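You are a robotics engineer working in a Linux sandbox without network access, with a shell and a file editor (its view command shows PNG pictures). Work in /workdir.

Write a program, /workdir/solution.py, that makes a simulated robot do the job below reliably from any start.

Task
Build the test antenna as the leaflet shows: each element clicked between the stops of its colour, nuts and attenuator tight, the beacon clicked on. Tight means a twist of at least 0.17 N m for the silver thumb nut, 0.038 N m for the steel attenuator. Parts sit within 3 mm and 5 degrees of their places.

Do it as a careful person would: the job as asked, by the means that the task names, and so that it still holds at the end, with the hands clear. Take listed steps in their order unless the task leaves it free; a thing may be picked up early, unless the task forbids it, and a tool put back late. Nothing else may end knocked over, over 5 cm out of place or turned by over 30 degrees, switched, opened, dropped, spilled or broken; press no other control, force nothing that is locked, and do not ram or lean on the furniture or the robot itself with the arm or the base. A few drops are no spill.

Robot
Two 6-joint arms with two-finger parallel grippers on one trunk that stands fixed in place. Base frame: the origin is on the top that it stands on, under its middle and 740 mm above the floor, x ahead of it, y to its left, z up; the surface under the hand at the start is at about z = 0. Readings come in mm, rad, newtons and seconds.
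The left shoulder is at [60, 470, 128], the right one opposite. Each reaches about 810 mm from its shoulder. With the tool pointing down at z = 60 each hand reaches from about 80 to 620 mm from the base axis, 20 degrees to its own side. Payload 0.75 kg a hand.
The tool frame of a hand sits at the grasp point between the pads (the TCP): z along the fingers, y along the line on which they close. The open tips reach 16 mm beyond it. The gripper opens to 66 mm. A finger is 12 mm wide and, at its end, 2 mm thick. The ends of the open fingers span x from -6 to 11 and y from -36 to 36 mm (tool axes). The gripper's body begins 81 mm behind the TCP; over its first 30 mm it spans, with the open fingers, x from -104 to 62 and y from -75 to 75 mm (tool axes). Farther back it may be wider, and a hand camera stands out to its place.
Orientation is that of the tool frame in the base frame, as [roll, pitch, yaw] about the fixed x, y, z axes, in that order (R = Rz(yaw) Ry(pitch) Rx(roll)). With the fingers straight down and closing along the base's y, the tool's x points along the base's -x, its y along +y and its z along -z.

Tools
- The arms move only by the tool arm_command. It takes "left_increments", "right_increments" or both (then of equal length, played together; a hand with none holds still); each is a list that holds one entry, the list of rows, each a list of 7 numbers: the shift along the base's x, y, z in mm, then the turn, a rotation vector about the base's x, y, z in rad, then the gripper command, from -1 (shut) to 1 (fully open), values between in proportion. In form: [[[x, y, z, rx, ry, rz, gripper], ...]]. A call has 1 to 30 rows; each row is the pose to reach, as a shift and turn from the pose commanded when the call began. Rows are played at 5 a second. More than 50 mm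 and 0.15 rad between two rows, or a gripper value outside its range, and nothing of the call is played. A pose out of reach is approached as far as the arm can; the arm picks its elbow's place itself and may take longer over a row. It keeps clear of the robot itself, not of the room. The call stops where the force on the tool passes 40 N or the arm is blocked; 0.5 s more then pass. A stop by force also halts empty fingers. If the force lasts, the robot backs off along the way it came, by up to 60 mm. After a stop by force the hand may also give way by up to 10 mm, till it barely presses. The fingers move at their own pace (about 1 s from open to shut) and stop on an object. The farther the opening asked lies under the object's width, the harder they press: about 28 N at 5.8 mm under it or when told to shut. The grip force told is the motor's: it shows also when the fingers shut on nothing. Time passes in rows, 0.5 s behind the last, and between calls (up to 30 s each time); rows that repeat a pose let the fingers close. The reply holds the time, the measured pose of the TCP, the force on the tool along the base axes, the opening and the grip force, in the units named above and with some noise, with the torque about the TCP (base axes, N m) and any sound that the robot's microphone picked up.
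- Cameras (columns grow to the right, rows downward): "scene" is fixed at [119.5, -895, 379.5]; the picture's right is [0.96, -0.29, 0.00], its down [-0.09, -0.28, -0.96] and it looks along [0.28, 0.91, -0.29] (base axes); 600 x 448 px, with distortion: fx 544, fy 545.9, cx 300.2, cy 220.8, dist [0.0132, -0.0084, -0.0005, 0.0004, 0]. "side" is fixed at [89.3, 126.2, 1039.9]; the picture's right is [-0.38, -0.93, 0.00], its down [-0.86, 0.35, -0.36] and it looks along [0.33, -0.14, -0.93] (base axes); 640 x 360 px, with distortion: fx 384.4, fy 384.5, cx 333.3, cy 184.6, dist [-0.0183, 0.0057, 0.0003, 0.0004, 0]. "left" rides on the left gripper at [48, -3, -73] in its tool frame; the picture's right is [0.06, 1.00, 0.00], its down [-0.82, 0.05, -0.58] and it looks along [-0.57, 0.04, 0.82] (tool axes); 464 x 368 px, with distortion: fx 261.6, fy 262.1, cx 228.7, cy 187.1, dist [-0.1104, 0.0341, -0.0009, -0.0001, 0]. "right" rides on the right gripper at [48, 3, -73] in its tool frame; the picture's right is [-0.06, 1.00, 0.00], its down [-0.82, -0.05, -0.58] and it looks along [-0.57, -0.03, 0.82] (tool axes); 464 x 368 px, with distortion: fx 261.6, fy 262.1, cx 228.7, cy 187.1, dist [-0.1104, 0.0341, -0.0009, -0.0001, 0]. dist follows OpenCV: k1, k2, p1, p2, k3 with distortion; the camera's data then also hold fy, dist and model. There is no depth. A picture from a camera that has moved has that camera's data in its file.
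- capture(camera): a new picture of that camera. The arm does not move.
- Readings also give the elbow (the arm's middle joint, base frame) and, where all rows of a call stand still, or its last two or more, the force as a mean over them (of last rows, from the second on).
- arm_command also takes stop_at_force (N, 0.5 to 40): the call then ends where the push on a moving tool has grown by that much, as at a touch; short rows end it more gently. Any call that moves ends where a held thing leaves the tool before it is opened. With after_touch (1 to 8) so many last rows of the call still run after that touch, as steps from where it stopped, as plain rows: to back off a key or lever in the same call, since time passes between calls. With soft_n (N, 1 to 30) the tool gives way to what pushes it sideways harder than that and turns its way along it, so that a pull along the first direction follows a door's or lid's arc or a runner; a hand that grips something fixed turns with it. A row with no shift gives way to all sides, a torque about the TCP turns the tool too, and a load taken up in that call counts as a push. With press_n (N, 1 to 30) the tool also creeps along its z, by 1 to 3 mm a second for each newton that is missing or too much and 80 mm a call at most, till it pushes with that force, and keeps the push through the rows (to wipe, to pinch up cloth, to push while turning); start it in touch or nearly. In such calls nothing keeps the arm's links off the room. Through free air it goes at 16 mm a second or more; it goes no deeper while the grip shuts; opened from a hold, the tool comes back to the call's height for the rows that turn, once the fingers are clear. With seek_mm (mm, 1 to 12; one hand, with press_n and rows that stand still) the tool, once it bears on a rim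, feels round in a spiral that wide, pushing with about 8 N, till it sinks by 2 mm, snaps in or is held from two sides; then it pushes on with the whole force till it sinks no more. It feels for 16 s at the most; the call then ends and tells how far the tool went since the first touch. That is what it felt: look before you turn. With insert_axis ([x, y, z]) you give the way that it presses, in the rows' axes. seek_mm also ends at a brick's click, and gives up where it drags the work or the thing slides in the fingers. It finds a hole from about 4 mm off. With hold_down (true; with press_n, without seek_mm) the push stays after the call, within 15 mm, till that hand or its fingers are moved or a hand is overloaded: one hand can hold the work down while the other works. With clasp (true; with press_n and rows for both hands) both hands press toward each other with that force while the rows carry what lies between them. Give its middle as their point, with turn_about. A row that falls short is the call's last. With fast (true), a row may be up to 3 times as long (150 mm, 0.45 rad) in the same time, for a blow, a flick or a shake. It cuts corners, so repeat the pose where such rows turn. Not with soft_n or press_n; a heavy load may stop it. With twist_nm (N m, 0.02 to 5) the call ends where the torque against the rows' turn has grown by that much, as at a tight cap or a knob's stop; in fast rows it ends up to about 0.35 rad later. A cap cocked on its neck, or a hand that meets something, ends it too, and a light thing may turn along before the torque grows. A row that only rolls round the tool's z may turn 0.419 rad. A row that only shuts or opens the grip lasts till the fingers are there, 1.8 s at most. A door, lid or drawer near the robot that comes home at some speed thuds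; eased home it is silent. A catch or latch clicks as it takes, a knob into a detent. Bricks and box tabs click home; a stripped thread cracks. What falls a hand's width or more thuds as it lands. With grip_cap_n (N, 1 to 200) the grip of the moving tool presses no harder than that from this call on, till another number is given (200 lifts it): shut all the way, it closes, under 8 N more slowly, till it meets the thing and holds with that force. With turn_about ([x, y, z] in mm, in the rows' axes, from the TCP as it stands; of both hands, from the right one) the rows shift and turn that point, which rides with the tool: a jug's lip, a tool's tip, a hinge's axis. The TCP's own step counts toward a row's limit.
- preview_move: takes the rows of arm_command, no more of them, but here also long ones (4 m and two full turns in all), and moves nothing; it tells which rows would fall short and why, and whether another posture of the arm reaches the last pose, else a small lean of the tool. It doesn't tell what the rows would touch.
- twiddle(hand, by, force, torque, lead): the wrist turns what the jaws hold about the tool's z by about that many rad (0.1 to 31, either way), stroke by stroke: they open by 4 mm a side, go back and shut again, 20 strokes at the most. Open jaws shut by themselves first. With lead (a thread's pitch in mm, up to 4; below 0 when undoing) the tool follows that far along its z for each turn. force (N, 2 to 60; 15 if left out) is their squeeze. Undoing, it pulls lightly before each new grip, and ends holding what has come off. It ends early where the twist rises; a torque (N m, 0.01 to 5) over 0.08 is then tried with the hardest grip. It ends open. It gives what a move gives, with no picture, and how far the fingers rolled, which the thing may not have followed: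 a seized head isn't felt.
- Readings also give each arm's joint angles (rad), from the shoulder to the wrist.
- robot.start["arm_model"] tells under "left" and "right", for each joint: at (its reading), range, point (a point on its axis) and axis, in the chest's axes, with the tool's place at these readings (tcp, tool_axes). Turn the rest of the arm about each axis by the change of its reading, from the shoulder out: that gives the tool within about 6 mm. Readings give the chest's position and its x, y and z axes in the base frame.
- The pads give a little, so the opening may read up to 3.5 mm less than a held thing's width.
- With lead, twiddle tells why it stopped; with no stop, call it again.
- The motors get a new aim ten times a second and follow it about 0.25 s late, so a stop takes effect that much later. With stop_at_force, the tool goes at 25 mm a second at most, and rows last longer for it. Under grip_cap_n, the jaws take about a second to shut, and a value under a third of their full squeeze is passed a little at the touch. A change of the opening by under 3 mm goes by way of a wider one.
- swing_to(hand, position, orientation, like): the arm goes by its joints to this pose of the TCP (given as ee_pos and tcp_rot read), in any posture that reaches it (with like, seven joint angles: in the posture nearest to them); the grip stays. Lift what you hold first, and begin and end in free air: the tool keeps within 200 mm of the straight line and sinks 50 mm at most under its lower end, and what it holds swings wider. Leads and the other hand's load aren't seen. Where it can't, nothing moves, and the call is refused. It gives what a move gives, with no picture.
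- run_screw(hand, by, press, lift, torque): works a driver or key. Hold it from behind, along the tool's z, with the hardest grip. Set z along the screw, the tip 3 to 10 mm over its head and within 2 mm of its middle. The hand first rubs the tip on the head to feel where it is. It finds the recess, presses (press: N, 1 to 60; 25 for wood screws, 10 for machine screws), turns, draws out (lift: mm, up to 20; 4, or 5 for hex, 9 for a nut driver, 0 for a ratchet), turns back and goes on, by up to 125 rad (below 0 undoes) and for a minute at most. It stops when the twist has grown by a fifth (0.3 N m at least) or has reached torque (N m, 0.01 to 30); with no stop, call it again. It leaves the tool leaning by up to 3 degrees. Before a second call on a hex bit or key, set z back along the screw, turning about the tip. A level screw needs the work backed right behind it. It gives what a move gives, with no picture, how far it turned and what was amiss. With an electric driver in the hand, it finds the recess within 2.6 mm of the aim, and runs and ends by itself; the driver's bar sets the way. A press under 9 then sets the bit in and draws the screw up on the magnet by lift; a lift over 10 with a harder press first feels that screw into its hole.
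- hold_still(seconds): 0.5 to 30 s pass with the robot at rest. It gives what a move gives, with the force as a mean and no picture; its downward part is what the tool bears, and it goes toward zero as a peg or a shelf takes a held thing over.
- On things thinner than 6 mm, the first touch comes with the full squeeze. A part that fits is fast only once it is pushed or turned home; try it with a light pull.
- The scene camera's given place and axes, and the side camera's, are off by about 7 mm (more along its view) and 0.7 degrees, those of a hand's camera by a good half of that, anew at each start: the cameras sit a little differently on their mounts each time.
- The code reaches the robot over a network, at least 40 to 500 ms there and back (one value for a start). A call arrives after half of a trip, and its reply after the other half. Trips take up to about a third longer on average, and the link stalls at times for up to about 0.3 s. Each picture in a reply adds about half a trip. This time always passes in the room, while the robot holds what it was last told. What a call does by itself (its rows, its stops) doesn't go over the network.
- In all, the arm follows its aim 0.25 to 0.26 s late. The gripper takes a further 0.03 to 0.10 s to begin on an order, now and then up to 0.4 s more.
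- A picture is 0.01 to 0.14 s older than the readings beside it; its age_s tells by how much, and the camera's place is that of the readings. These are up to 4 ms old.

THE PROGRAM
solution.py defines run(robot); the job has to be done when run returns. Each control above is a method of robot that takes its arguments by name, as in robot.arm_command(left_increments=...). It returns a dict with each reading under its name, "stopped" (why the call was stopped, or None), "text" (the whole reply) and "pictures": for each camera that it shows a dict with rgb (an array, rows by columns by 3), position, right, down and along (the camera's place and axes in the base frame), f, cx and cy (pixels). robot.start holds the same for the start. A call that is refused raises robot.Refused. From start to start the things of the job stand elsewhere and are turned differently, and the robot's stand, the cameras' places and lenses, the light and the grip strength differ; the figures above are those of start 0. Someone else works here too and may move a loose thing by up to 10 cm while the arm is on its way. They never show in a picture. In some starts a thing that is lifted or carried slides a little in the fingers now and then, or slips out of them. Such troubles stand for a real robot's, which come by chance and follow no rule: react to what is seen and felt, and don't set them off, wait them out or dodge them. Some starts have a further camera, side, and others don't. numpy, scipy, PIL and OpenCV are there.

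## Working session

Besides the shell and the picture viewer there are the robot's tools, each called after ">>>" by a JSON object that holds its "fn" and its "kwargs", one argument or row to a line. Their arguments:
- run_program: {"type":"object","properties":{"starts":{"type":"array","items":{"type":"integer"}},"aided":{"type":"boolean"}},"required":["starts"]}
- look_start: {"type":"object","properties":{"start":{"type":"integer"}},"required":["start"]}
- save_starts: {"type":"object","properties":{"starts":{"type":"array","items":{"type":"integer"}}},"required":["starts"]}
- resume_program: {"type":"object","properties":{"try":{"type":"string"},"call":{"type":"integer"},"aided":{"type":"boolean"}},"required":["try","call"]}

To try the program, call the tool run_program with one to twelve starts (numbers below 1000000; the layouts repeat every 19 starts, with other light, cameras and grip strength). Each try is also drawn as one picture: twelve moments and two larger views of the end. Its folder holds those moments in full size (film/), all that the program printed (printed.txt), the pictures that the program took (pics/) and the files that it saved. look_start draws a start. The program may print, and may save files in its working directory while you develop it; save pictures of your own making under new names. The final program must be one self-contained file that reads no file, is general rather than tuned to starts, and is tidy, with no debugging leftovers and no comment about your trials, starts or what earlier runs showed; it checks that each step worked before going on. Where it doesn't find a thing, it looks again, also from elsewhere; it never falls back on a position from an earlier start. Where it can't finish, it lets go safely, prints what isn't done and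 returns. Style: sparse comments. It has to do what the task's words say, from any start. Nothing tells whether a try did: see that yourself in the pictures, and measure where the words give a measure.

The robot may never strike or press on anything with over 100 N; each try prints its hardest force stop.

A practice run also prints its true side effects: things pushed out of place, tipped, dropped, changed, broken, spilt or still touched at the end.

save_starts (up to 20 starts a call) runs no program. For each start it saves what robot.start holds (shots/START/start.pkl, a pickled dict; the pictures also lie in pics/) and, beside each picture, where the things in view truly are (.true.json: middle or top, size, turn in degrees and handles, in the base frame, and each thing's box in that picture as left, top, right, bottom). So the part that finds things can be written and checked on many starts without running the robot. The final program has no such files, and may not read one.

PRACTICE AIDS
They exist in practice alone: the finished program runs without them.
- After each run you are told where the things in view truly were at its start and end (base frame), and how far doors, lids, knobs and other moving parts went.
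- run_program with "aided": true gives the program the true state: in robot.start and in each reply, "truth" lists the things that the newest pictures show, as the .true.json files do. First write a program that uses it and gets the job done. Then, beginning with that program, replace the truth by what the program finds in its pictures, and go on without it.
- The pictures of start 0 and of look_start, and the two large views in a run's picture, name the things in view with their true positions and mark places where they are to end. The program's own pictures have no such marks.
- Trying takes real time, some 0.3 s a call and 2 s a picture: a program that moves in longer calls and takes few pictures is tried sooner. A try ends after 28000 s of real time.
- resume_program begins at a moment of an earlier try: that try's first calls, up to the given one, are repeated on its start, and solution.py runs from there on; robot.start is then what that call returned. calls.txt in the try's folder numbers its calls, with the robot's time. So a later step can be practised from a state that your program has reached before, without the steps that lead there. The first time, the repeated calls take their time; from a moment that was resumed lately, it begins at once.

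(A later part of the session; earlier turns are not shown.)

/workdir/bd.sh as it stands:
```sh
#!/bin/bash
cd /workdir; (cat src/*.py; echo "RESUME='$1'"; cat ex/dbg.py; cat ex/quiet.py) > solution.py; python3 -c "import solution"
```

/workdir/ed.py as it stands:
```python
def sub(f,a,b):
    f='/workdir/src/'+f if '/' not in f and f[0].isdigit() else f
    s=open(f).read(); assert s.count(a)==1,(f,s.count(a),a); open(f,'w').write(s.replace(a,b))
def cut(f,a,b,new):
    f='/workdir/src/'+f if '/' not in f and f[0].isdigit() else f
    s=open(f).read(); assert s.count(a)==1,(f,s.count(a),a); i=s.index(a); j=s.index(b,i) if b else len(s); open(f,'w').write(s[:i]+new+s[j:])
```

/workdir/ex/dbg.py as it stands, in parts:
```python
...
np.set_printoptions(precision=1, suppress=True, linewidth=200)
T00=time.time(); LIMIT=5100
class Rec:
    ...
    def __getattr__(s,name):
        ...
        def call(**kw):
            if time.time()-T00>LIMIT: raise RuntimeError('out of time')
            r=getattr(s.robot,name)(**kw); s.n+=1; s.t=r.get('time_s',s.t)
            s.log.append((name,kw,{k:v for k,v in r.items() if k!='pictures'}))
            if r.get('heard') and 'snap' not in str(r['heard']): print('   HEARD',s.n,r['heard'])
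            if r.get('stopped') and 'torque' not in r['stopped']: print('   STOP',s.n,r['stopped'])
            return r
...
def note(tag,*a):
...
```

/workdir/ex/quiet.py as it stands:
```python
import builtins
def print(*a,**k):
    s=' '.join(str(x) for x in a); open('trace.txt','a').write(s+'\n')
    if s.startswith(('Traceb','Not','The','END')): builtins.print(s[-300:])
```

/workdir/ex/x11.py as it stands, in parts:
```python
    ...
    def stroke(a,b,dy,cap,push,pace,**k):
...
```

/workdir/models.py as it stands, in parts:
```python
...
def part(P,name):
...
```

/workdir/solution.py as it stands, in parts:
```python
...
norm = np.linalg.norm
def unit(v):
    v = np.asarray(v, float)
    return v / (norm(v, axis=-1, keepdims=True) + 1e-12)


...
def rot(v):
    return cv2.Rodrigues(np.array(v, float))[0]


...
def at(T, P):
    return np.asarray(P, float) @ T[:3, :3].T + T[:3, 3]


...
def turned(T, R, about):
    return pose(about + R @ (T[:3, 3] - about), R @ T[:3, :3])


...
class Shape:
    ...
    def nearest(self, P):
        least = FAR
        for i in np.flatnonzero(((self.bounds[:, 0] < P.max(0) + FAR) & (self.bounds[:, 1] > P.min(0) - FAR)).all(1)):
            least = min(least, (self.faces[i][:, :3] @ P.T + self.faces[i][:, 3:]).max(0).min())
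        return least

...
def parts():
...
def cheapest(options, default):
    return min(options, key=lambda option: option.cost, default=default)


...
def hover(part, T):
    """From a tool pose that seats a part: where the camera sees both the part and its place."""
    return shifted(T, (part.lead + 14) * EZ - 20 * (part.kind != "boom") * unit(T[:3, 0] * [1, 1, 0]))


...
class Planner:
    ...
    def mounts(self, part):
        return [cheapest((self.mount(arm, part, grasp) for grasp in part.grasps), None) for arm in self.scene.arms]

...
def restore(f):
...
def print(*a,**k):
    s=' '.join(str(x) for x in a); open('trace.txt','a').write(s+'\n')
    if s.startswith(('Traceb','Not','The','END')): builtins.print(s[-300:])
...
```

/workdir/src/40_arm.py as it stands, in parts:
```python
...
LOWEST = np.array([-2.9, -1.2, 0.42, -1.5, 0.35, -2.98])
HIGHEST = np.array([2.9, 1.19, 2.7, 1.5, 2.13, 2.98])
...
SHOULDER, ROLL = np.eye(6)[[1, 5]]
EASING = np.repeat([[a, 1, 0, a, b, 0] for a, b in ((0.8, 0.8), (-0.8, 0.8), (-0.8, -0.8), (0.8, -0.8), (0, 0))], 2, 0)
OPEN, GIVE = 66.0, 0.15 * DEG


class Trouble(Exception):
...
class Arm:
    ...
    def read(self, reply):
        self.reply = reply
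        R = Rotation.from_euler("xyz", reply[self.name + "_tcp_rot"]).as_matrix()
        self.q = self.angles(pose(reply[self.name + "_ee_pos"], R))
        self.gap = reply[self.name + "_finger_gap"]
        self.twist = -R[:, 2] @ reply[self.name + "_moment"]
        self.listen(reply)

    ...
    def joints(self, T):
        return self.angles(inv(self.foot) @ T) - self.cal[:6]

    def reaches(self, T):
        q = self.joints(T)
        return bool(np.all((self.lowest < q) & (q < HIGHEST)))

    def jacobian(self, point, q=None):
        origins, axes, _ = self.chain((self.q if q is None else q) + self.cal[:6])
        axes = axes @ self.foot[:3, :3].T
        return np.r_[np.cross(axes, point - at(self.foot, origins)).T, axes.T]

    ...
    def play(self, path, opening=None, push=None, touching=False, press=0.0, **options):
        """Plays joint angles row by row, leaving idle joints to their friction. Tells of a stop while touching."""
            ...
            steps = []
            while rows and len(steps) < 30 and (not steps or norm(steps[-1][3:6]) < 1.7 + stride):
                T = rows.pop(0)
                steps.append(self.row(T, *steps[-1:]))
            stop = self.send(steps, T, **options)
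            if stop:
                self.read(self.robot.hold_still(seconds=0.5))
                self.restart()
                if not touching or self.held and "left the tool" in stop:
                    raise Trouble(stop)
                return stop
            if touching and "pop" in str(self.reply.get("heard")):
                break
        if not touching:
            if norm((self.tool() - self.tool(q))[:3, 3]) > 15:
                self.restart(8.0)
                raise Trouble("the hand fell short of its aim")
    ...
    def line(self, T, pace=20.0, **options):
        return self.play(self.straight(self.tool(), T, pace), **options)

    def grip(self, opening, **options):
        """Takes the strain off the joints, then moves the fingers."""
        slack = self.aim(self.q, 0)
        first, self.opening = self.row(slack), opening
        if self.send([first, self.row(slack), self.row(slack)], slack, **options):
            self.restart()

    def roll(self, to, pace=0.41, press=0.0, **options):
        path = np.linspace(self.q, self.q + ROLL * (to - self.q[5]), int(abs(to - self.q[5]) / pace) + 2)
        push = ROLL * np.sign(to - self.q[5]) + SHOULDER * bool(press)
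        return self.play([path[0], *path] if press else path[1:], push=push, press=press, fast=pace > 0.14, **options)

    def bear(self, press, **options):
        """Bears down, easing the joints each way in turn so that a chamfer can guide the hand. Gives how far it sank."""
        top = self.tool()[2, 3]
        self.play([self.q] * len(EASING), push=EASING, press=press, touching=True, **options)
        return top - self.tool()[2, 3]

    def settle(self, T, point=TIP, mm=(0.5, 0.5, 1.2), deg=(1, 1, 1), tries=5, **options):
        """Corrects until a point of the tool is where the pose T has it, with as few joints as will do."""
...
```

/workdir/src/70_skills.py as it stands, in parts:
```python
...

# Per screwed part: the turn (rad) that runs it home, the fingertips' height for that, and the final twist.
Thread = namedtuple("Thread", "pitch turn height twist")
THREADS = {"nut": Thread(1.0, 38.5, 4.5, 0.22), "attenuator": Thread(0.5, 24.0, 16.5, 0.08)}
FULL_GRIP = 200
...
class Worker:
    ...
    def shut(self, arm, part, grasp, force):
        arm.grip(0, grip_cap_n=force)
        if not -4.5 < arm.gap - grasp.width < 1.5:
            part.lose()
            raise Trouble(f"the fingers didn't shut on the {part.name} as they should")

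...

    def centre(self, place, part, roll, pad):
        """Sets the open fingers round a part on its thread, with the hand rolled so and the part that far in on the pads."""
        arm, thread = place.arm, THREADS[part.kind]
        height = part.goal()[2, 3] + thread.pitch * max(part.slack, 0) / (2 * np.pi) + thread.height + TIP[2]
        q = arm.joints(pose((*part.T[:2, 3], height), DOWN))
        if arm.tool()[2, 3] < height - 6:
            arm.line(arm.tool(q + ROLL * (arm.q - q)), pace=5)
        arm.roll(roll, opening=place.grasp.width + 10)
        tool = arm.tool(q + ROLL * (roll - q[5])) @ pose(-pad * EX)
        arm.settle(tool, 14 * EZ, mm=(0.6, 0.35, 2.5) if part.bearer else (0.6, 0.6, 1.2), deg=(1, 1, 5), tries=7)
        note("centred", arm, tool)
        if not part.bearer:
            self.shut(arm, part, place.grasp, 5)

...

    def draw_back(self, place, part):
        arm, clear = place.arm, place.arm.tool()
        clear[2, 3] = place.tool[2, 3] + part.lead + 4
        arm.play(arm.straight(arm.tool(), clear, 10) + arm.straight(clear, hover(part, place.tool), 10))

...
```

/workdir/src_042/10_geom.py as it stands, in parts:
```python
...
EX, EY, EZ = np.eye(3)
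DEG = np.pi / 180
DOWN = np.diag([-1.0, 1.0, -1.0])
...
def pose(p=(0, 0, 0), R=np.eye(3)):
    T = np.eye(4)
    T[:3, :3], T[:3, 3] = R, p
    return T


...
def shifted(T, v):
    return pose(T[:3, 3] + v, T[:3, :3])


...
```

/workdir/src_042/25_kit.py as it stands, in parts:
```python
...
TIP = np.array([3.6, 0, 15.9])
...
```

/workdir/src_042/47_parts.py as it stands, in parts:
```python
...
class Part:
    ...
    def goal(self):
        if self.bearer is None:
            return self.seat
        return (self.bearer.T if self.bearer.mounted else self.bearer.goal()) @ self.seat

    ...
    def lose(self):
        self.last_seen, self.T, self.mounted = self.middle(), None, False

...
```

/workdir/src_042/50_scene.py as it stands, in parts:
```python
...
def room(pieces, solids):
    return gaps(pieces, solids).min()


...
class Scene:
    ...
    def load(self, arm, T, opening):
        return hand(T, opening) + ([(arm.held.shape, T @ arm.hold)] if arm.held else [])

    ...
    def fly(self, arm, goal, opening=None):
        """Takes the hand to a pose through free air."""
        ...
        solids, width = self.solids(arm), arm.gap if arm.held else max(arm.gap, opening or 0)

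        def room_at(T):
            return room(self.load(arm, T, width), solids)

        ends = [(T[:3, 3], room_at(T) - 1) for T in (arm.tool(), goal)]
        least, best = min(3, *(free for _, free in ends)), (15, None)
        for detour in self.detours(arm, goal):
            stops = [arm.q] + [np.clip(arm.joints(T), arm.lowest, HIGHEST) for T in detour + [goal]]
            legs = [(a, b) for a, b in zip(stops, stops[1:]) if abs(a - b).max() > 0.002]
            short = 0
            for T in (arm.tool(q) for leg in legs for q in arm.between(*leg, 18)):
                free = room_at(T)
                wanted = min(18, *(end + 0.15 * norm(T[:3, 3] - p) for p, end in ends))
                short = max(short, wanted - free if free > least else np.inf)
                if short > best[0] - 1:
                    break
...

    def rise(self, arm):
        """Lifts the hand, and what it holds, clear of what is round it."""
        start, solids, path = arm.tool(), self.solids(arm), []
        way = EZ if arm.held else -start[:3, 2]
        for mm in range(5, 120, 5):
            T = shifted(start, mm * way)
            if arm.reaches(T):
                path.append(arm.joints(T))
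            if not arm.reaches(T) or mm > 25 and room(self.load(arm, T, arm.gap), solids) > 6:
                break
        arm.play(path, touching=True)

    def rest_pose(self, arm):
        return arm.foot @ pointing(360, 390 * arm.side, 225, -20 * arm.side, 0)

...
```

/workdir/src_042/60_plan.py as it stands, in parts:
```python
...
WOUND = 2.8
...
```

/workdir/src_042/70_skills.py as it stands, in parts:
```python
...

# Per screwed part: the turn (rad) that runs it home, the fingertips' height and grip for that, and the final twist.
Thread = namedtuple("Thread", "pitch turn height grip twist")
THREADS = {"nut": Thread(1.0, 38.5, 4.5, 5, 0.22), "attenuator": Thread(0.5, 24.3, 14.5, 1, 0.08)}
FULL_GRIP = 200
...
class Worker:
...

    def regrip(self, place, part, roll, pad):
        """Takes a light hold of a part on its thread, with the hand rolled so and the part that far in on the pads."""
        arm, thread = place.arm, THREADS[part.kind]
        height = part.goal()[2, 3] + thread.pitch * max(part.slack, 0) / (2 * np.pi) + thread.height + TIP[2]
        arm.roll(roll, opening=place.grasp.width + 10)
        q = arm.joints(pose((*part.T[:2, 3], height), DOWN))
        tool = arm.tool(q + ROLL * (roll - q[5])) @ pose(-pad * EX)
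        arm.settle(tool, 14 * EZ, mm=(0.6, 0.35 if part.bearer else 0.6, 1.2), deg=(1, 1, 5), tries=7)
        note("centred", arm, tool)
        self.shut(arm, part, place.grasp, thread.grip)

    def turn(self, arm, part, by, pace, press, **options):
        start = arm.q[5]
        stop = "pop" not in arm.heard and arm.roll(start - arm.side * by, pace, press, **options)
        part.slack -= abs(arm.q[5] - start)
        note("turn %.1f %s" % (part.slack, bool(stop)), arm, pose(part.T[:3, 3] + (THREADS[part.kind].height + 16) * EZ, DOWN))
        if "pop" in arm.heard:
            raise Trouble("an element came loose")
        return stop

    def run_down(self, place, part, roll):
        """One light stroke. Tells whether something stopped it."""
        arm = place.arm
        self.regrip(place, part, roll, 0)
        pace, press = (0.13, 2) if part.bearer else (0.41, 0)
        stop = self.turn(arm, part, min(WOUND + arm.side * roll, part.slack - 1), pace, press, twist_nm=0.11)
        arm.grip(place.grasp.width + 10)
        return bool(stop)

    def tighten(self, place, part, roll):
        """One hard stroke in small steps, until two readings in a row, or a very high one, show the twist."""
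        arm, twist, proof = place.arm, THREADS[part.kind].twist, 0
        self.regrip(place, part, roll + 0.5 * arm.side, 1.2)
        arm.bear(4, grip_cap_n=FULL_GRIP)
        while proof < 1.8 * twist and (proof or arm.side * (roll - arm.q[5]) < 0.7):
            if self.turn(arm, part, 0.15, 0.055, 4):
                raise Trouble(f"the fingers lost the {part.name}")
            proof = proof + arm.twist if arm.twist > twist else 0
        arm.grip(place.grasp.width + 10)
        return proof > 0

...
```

```bash
cd /workdir && python3 - <<'E'
from ed import *
cut('70_skills.py','    def centre(','    def draw_back(','''    def regrip(self, place, part, roll, pad):
        """Takes a light hold of a part on its thread, with the hand rolled so and the part that far in on the pads."""
        arm, thread = place.arm, THREADS[part.kind]
        height = part.goal()[2, 3] + thread.pitch * max(part.slack, 0) / (2 * np.pi) + thread.height + TIP[2]
        q = arm.joints(pose((*part.T[:2, 3], height), DOWN))
        if arm.tool()[2, 3] < height - 8:
            arm.line(shifted(arm.tool(q + ROLL * (arm.q - q)), -2 * EZ), pace=5)
        arm.roll(roll, opening=place.grasp.width + 10)
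        tool = arm.tool(q + ROLL * (roll - q[5])) @ pose(-pad * EX)
        arm.settle(tool, 14 * EZ, mm=(0.6, 0.35, 2) if part.bearer else (0.6, 0.6, 1.2), deg=(1, 1, 5), tries=10)
        note("centred", arm, tool)
        self.shut(arm, part, place.grasp, thread.grip)

    def turn(self, arm, part, by, pace, press, **options):
        start = arm.q[5]
        stop = "pop" not in arm.heard and arm.roll(start - arm.side * by, pace, press, touching=True, **options)
        part.slack -= abs(arm.q[5] - start)
        note("turn %.1f %s" % (part.slack, bool(stop)), arm, pose((*part.T[:2, 3], part.goal()[2, 3] + 16), DOWN))
        if "pop" in arm.heard:
            raise Trouble("an element came loose")
        return stop

    def run_down(self, place, part, roll):
        """One light stroke. Tells whether resistance stopped it."""
        arm = place.arm
        self.regrip(place, part, roll, 0)
        pace, press = (0.13, 1.5) if part.bearer else (0.41, 0)
        stop = self.turn(arm, part, min(WOUND + arm.side * roll, part.slack - 1), pace, press, twist_nm=0.11)
        arm.grip(place.grasp.width + 10)
        return bool(stop) and SLIPPED not in stop

    def tighten(self, place, part, roll):
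        """One hard stroke in small steps, until two readings in a row, or a very high one, show the twist."""
        arm, twist, proof = place.arm, THREADS[part.kind].twist, 0
        self.regrip(place, part, roll + 0.2 * arm.side, 1.2)
        arm.bear(4, grip_cap_n=FULL_GRIP)
        while proof < 2 * twist and (proof or arm.side * (roll - arm.q[5]) < 1):
            if self.turn(arm, part, 0.15, 0.055, 4):
                raise Trouble(f"the fingers lost the {part.name}")
            proof = proof + arm.twist if arm.twist > twist else 0
        arm.grip(place.grasp.width + 10)
        return proof > 0

    def screw_home(self, place, part):
        """The dipole's clip lets go along the boom, so on what it bears the fingers shut only across the boom."""
        arm, side = place.arm, place.arm.side
        across = arm.joints(pose(part.T[:3, 3], DOWN))[5] % np.pi - np.pi / 2
        wound = across + side * np.pi * (abs(across + side * np.pi) < WOUND) if part.bearer else side * WOUND
        for _ in range(30):
            if (part.slack < 1.5 or self.run_down(place, part, wound)) and self.tighten(place, part, across):
                return arm.roll(arm.joints(place.tool)[5], opening=place.opening)
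        part.lose()
        raise Trouble(f"the {part.name} doesn't get tight")

''')
sub('70_skills.py','"pitch turn height twist"','"pitch turn height grip twist"')
sub('70_skills.py','Thread(1.0, 38.5, 4.5, 0.22)','Thread(1.0, 38.5, 4.5, 5, 0.22)')
sub('70_skills.py','Thread(0.5, 24.0, 16.5, 0.08)','Thread(0.5, 24.1, 16.5, 1, 0.085)')
sub('70_skills.py',"the fingertips' height for that","the fingertips' height and grip for that")
sub('40_arm.py','self.held and "left the tool" in stop','self.held and SLIPPED in stop')
sub('40_arm.py','OPEN, GIVE = 66.0, 0.15 * DEG\n','OPEN, GIVE = 66.0, 0.15 * DEG\nSLIPPED = "left the tool"\n')
cut('50_scene.py','    def rise(','    def rest_pose(','''    def rise(self, arm):
        """Lifts the hand, and what it holds, clear of what is round it; at the end of its reach, by the shoulder alone."""
        solids, path = self.solids(arm), [arm.q]
        way = EZ if arm.held else -arm.tool()[:3, 2]
        for mm in range(5, 120, 5):
            T = shifted(arm.tool(path[-1]), 5 * way)
            path.append(arm.joints(T) if arm.reaches(T) else np.maximum(path[-1] - 0.009 * SHOULDER, arm.lowest))
            if mm > 25 and room(self.load(arm, shifted(T, -12 * way), arm.held and arm.gap or 0), solids) > 0:
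                break
        arm.play(path[1:], touching=True)

''')
E
sed -n 1,99p src/10_geom.py | head -100; sed -n 1,118p src/20_shape.py
```

```text
"""Builds the test antenna: posts, bushes, boom, nuts, elements, attenuator and beacon."""
import contextlib
import copy
import itertools
from collections import namedtuple

import cv2
import numpy as np
from scipy.spatial import ConvexHull
from scipy.spatial.transform import Rotation

cv2.setNumThreads(1)

# ---------------------------------------------------------------- geometry (mm, poses are 4 x 4)

EX, EY, EZ = np.eye(3)
DEG = np.pi / 180
DOWN = np.diag([-1.0, 1.0, -1.0])
norm = np.linalg.norm


def unit(v):
    v = np.asarray(v, float)
    return v / (norm(v, axis=-1, keepdims=True) + 1e-12)


def skew(v):
    return np.array([[0, -v[2], v[1]], [v[2], 0, -v[0]], [-v[1], v[0], 0]])


def rot(v):
    return cv2.Rodrigues(np.array(v, float))[0]


def rotvec(R):
    return Rotation.from_matrix(R[:3, :3]).as_rotvec()


def rx(deg):
    return rot(EX * deg * DEG)


def ry(deg):
    return rot(EY * deg * DEG)


def rz(deg):
    return rot(EZ * deg * DEG)


def angle(a, b):
    return np.arccos(np.clip(unit(a) @ unit(b), -1, 1)) / DEG


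def onto(a, b):
    return rot(unit(np.cross(a, b)) * angle(a, b) * DEG)


def pose(p=(0, 0, 0), R=np.eye(3)):
    T = np.eye(4)
    T[:3, :3], T[:3, 3] = R, p
    return T


def inv(T):
    return pose(-T[:3, 3] @ T[:3, :3], T[:3, :3].T)


def at(T, P):
    return np.asarray(P, float) @ T[:3, :3].T + T[:3, 3]


def shifted(T, v):
    return pose(T[:3, 3] + v, T[:3, :3])


def turned(T, R, about):
    return pose(about + R @ (T[:3, 3] - about), R @ T[:3, :3])


def step(x):
    return pose(x[:3], rot(x[3:]))


def unstep(T):
    return np.r_[T[:3, 3], rotvec(T)]


def adjoint(T):
    A = np.zeros((6, 6))
    A[:3, :3] = A[3:, 3:] = T[:3, :3]
    A[:3, 3:] = skew(T[:3, 3]) @ T[:3, :3]
    return A


def spread(mm, deg, frame=np.eye(4)):
    return adjoint(frame) @ np.diag(np.r_[np.ones(3) * mm, np.ones(3) * deg * DEG] ** 2) @ adjoint(frame).T


# ---------------------------------------------------------------- solids

FAR = 22.0


def box(x, y, z):
    sides = [(-s, s) if np.isscalar(s) else s for s in (x, y, z)]
    return np.array(list(itertools.product(*sides)), float)


def lathe(*profile, n=20):
    a = (np.arange(n) + 0.5) * 2 * np.pi / n
    k = 2 / (1 + np.cos(np.pi / n)) if n > 6 else 1
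    return np.concatenate([np.c_[k * r * np.cos(a), k * r * np.sin(a), np.full(n, z)] for r, z in profile])


def drum(r, z0, z1, n=20):
    return lathe((r, z0), (r, z1), n=n)


def slab(x, y, z, r):
    return np.concatenate([drum(r, *z, n=16) + c for c in box(x - r, y - r, (0,))])


class Shape:
    """A union of convex solids, each given as (vertices, material), with points along its edges and faces."""

    def __init__(self, solids, spacing=2.0):
        self.solids = [v for v, _ in solids]
        self.material = np.array([MATERIALS.index(m) for _, m in solids])
        planes, edges, faces = [], [], []
        rng = np.random.default_rng(0)
        for k, V in enumerate(self.solids):
            hull = ConvexHull(V)
            eq = hull.equations
            planes.append(eq[np.unique(eq.round(4) + 0.0, axis=0, return_index=True)[1]])
            gap = min(spacing, max(1.5, np.ptp(V, axis=0).max() / 15))
            for i, m in itertools.product(range(len(eq)), range(3)):
                j = hull.neighbors[i, m]
                if j > i and eq[i, :3] @ eq[j, :3] < 0.9999:
                    a, b = V[np.delete(hull.simplices[i], m)]
                    n = max(1, round(norm(b - a) / gap)) if norm(b - a) > 0.5 else 0
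                    edges += [[*(a + (b - a) * (s + 0.5) / n), *((b - a) / n), *eq[i, :3], *eq[j, :3], k]
                              for s in range(n)]
            tri = V[hull.simplices]
            area = norm(np.cross(tri[:, 1] - tri[:, 0], tri[:, 2] - tri[:, 0]), axis=1) / 2
            i = rng.choice(len(tri), int(area.sum() / (1.6 * spacing) ** 2) + 1, p=area / area.sum())
            points = np.einsum("nk,nkd->nd", rng.dirichlet([1, 1, 1], len(i)), tri[i])
            faces.append(np.c_[points, eq[i, :3], np.full(len(i), k)])
        self.first = np.cumsum([0] + [len(p) for p in planes[:-1]])
        self.faces, self.planes = planes, np.concatenate(planes).astype("f4")
        self.bounds = np.array([(V.min(0), V.max(0)) for V in self.solids])
        E, F = np.array(edges), np.concatenate(faces)
        E = E[self.real(E[:, :3], E[:, 6:9], E[:, 9:12], E[:, 12].astype(int))]
        F = F[self.distance(F[:, :3] + 0.02 * F[:, 3:6]) > 0]
        self.points, self.along, self.n1, self.n2 = np.split(E[:, :12], 4, axis=1)
        self.owner = E[:, 12].astype(int)
        self.sharp = (self.n1 * self.n2).sum(1) < 0.8
        self.skin, self.skin_normal, self.skin_material = F[:, :3], F[:, 3:6], self.material[F[:, 6].astype(int)]
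        V = np.concatenate(self.solids)
        self.hull = V[ConvexHull(V).vertices]
        self.middle, self.half = (V.max(0) + V.min(0)) / 2, np.ptp(V, axis=0) / 2
        self.radius = norm(V - self.middle, axis=1).max()
        V = np.r_[self.hull, V, self.points, [solid.mean(0) for solid in self.solids]]
        self.probes = V[np.unique((V / 3).round(), axis=0, return_index=True)[1]]

    def distances(self, P):
        return np.maximum.reduceat(P.astype("f4") @ self.planes[:, :3].T + self.planes[:, 3], self.first, axis=-1)

    def distance(self, P):
        return self.distances(P).min(-1)

    def nearest(self, P):
        least = FAR
        for i in np.flatnonzero(((self.bounds[:, 0] < P.max(0) + FAR) & (self.bounds[:, 1] > P.min(0) - FAR)).all(1)):
            least = min(least, (self.faces[i][:, :3] @ P.T + self.faces[i][:, 3:]).max(0).min())
        return least

    def around(self, other, T):
        """The points of another shape, placed at T in this one's axes, that may be near it."""
        away = other.probes - (self.middle - T[:3, 3]) @ T[:3, :3]
        return at(T, other.probes[np.einsum("ij,ij->i", away, away) < (self.radius + FAR) ** 2])

    def real(self, P, n1, n2, owner):
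        """Drops edges that are buried or lie in a flat face of one material."""
        same = self.material[None] == self.material[owner, None]
        a, b = [((self.distances(P + 0.3 * unit(m - n * (m * n).sum(1)[:, None]) - 0.01 * n) < 0) & same).any(1)
                for m, n in ((n1, n2), (n2, n1))]
        return (a == b) & (self.distance(P + 0.03 * (n1 + n2) + 0.0) > -0.1) & np.any(
            [self.distance(P + 0.03 * n - 0.01 * m) > 0 for m, n in ((n1, n2), (n2, n1))], axis=0)

    def hits(self, eye, P):
        """Where each solid is first met on the way from the eye (0) to each point (1)."""
        a = self.planes[:, :3] @ eye.astype("f4") + self.planes[:, 3]
        b = self.planes[:, :3] @ (P - eye).astype("f4").T
        t = -a[:, None] / np.where(b == 0, 1e-9, b)
        enter = np.maximum.reduceat(np.where(b < 0, t, 0), self.first)
        leave = np.minimum.reduceat(np.where(b < 0, np.inf, t), self.first)
        return np.where(enter < leave - 1e-4, enter, np.inf)

    def hides(self, eye, P):
        return self.hits(eye, P).min(0, initial=np.inf) < 1 - 0.3 / norm(P - eye, axis=1)

    def facing(self, eye):
        f1, f2 = [((eye - self.points) * n).sum(1) > 0 for n in (self.n1, self.n2)]
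        i = np.flatnonzero((f1 != f2) | (f1 & self.sharp))
        return i, (f1 != f2)[i]


def apart(a, A, b, B):
    """The distance between two placed shapes, or somewhat less, and FAR at the most."""
    if norm(at(A, a.middle) - at(B, b.middle)) > a.radius + b.radius + FAR:
        return FAR
    C = inv(B) @ A
    pairs = (b, b.around(a, C)), (a, a.around(b, inv(C)))
    return min((shape.nearest(P) for shape, P in pairs if len(P)), default=FAR)
```

```bash
cd /workdir && python3 - <<'E'
from ed import *
cut('50_scene.py','    def rise(','    def rest_pose(','''    def rise(self, arm):
        """Lifts the hand, and what it holds, clear of what is round it."""
        start, solids, path = arm.tool(), self.solids(arm), []
        way = EZ if arm.held else -start[:3, 2]
        for mm in range(5, 120, 5):
            T = shifted(start, mm * way)
            if norm(at(arm.tool(arm.nearest(T)), TIP) - at(T, TIP)) > 2:
                break
            path.append(arm.nearest(T))
            if mm > 25 and room(self.load(arm, T, arm.gap), solids) > 6:
                break
        arm.play(path, touching=True)

''')
sub('50_scene.py','[np.clip(arm.joints(T), arm.lowest, HIGHEST) for T in detour + [goal]]','[arm.nearest(T) for T in detour + [goal]]')
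sub('40_arm.py','''    def jacobian(self''','''    def nearest(self, T):
        """Joint angles within their limits; the tool leans outward where the pose T is too far off."""
        tip = at(T, TIP)
        axis = unit(np.cross(tip - at(self.foot, self.shoulder), EZ))
        for lean in range(30):
            q = self.joints(turned(T, rot(axis * lean * DEG), tip))
            if q[2] > LOWEST[2]:
                break
        return np.clip(q, self.lowest, HIGHEST)

    def jacobian(self''')
E
./bd.sh; cat > /tmp/t1.py <<'E'
import sys; sys.path.insert(0,'/workdir')
import solution as s, pickle, numpy as np
class R: pass
s.REC=R()
J=s.restore('/workdir/runs/042_start230/ck594.pkl'); S=J.scene; A=S.arms[1]
L=pickle.load(open('/workdir/runs/045_start230/log.pkl','rb')); A.read(L[753-595][2]); A.gap=30; A.parked=False
P=S.parts[-2]; P.T=s.shifted(P.goal(),2*s.EZ)
def play(path,*a,**k):
    print([s.at(A.tool(q),s.TIP).round().tolist() for q in path]); 
    if path: A.q=path[-1]
A.play=play
print(s.at(A.tool(),s.TIP),A.q); S.rise(A)
D=P.bearer; D.mounted=False; pl=s.cheapest(J.planner.mounts(D),None); print(pl.arm.name,pl.grasp.pitch); S.fly(A,s.hover(D,pl.tool),pl.opening)
E
cd /tmp && python3 t1.py
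```

```text
[362.9 106.2 137.1] [1.  0.9 0.4 0.  1.9 1.9]
[[363.0, 106.0, 142.0], [363.0, 107.0, 147.0], [363.0, 107.0, 152.0], [363.0, 107.0, 157.0], [363.0, 107.0, 162.0], [364.0, 107.0, 167.0]]
right 0
[[364.0, 107.0, 177.0], [364.0, 107.0, 179.0], [362.0, 107.0, 179.0], [361.0, 106.0, 179.0], [360.0, 106.0, 179.0], [359.0, 106.0, 179.0], [359.0, 105.0, 179.0], [358.0, 105.0, 179.0], [357.0, 104.0, 179.0], [356.0, 104.0, 179.0], [356.0, 103.0, 179.0], [355.0, 103.0, 179.0], [354.0, 102.0, 179.0], [354.0, 102.0, 179.0], [353.0, 101.0, 179.0], [353.0, 101.0, 179.0], [353.0, 101.0, 179.0], [352.0, 100.0, 179.0], [352.0, 100.0, 179.0], [351.0, 100.0, 179.0], [351.0, 100.0, 179.0], [351.0, 99.0, 179.0], [351.0, 99.0, 179.0], [350.0, 99.0, 179.0], [350.0, 99.0, 179.0], [350.0, 100.0, 179.0], [349.0, 100.0, 179.0], [349.0, 100.0, 179.0], [348.0, 100.0, 179.0], [348.0, 100.0, 179.0], [348.0, 101.0, 179.0], [347.0, 101.0, 179.0], [346.0, 101.0, 179.0], [346.0, 102.0, 179.0], [345.0, 102.0, 179.0], [345.0, 102.0, 179.0], [346.0, 104.0, 154.0], [345.0, 103.0, 132.0], [345.0, 102.0, 127.0]]
```

```bash
cd /workdir && sed -i 's/LIMIT=5100/LIMIT=4500/' ex/dbg.py && sed -i "s/if r.get('heard') and 'snap' not in str(r\['heard'\])/if r.get('heard') and 'snap'!=str(r['heard'])/" ex/dbg.py && ./bd.sh
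```

```text
(no output)
```

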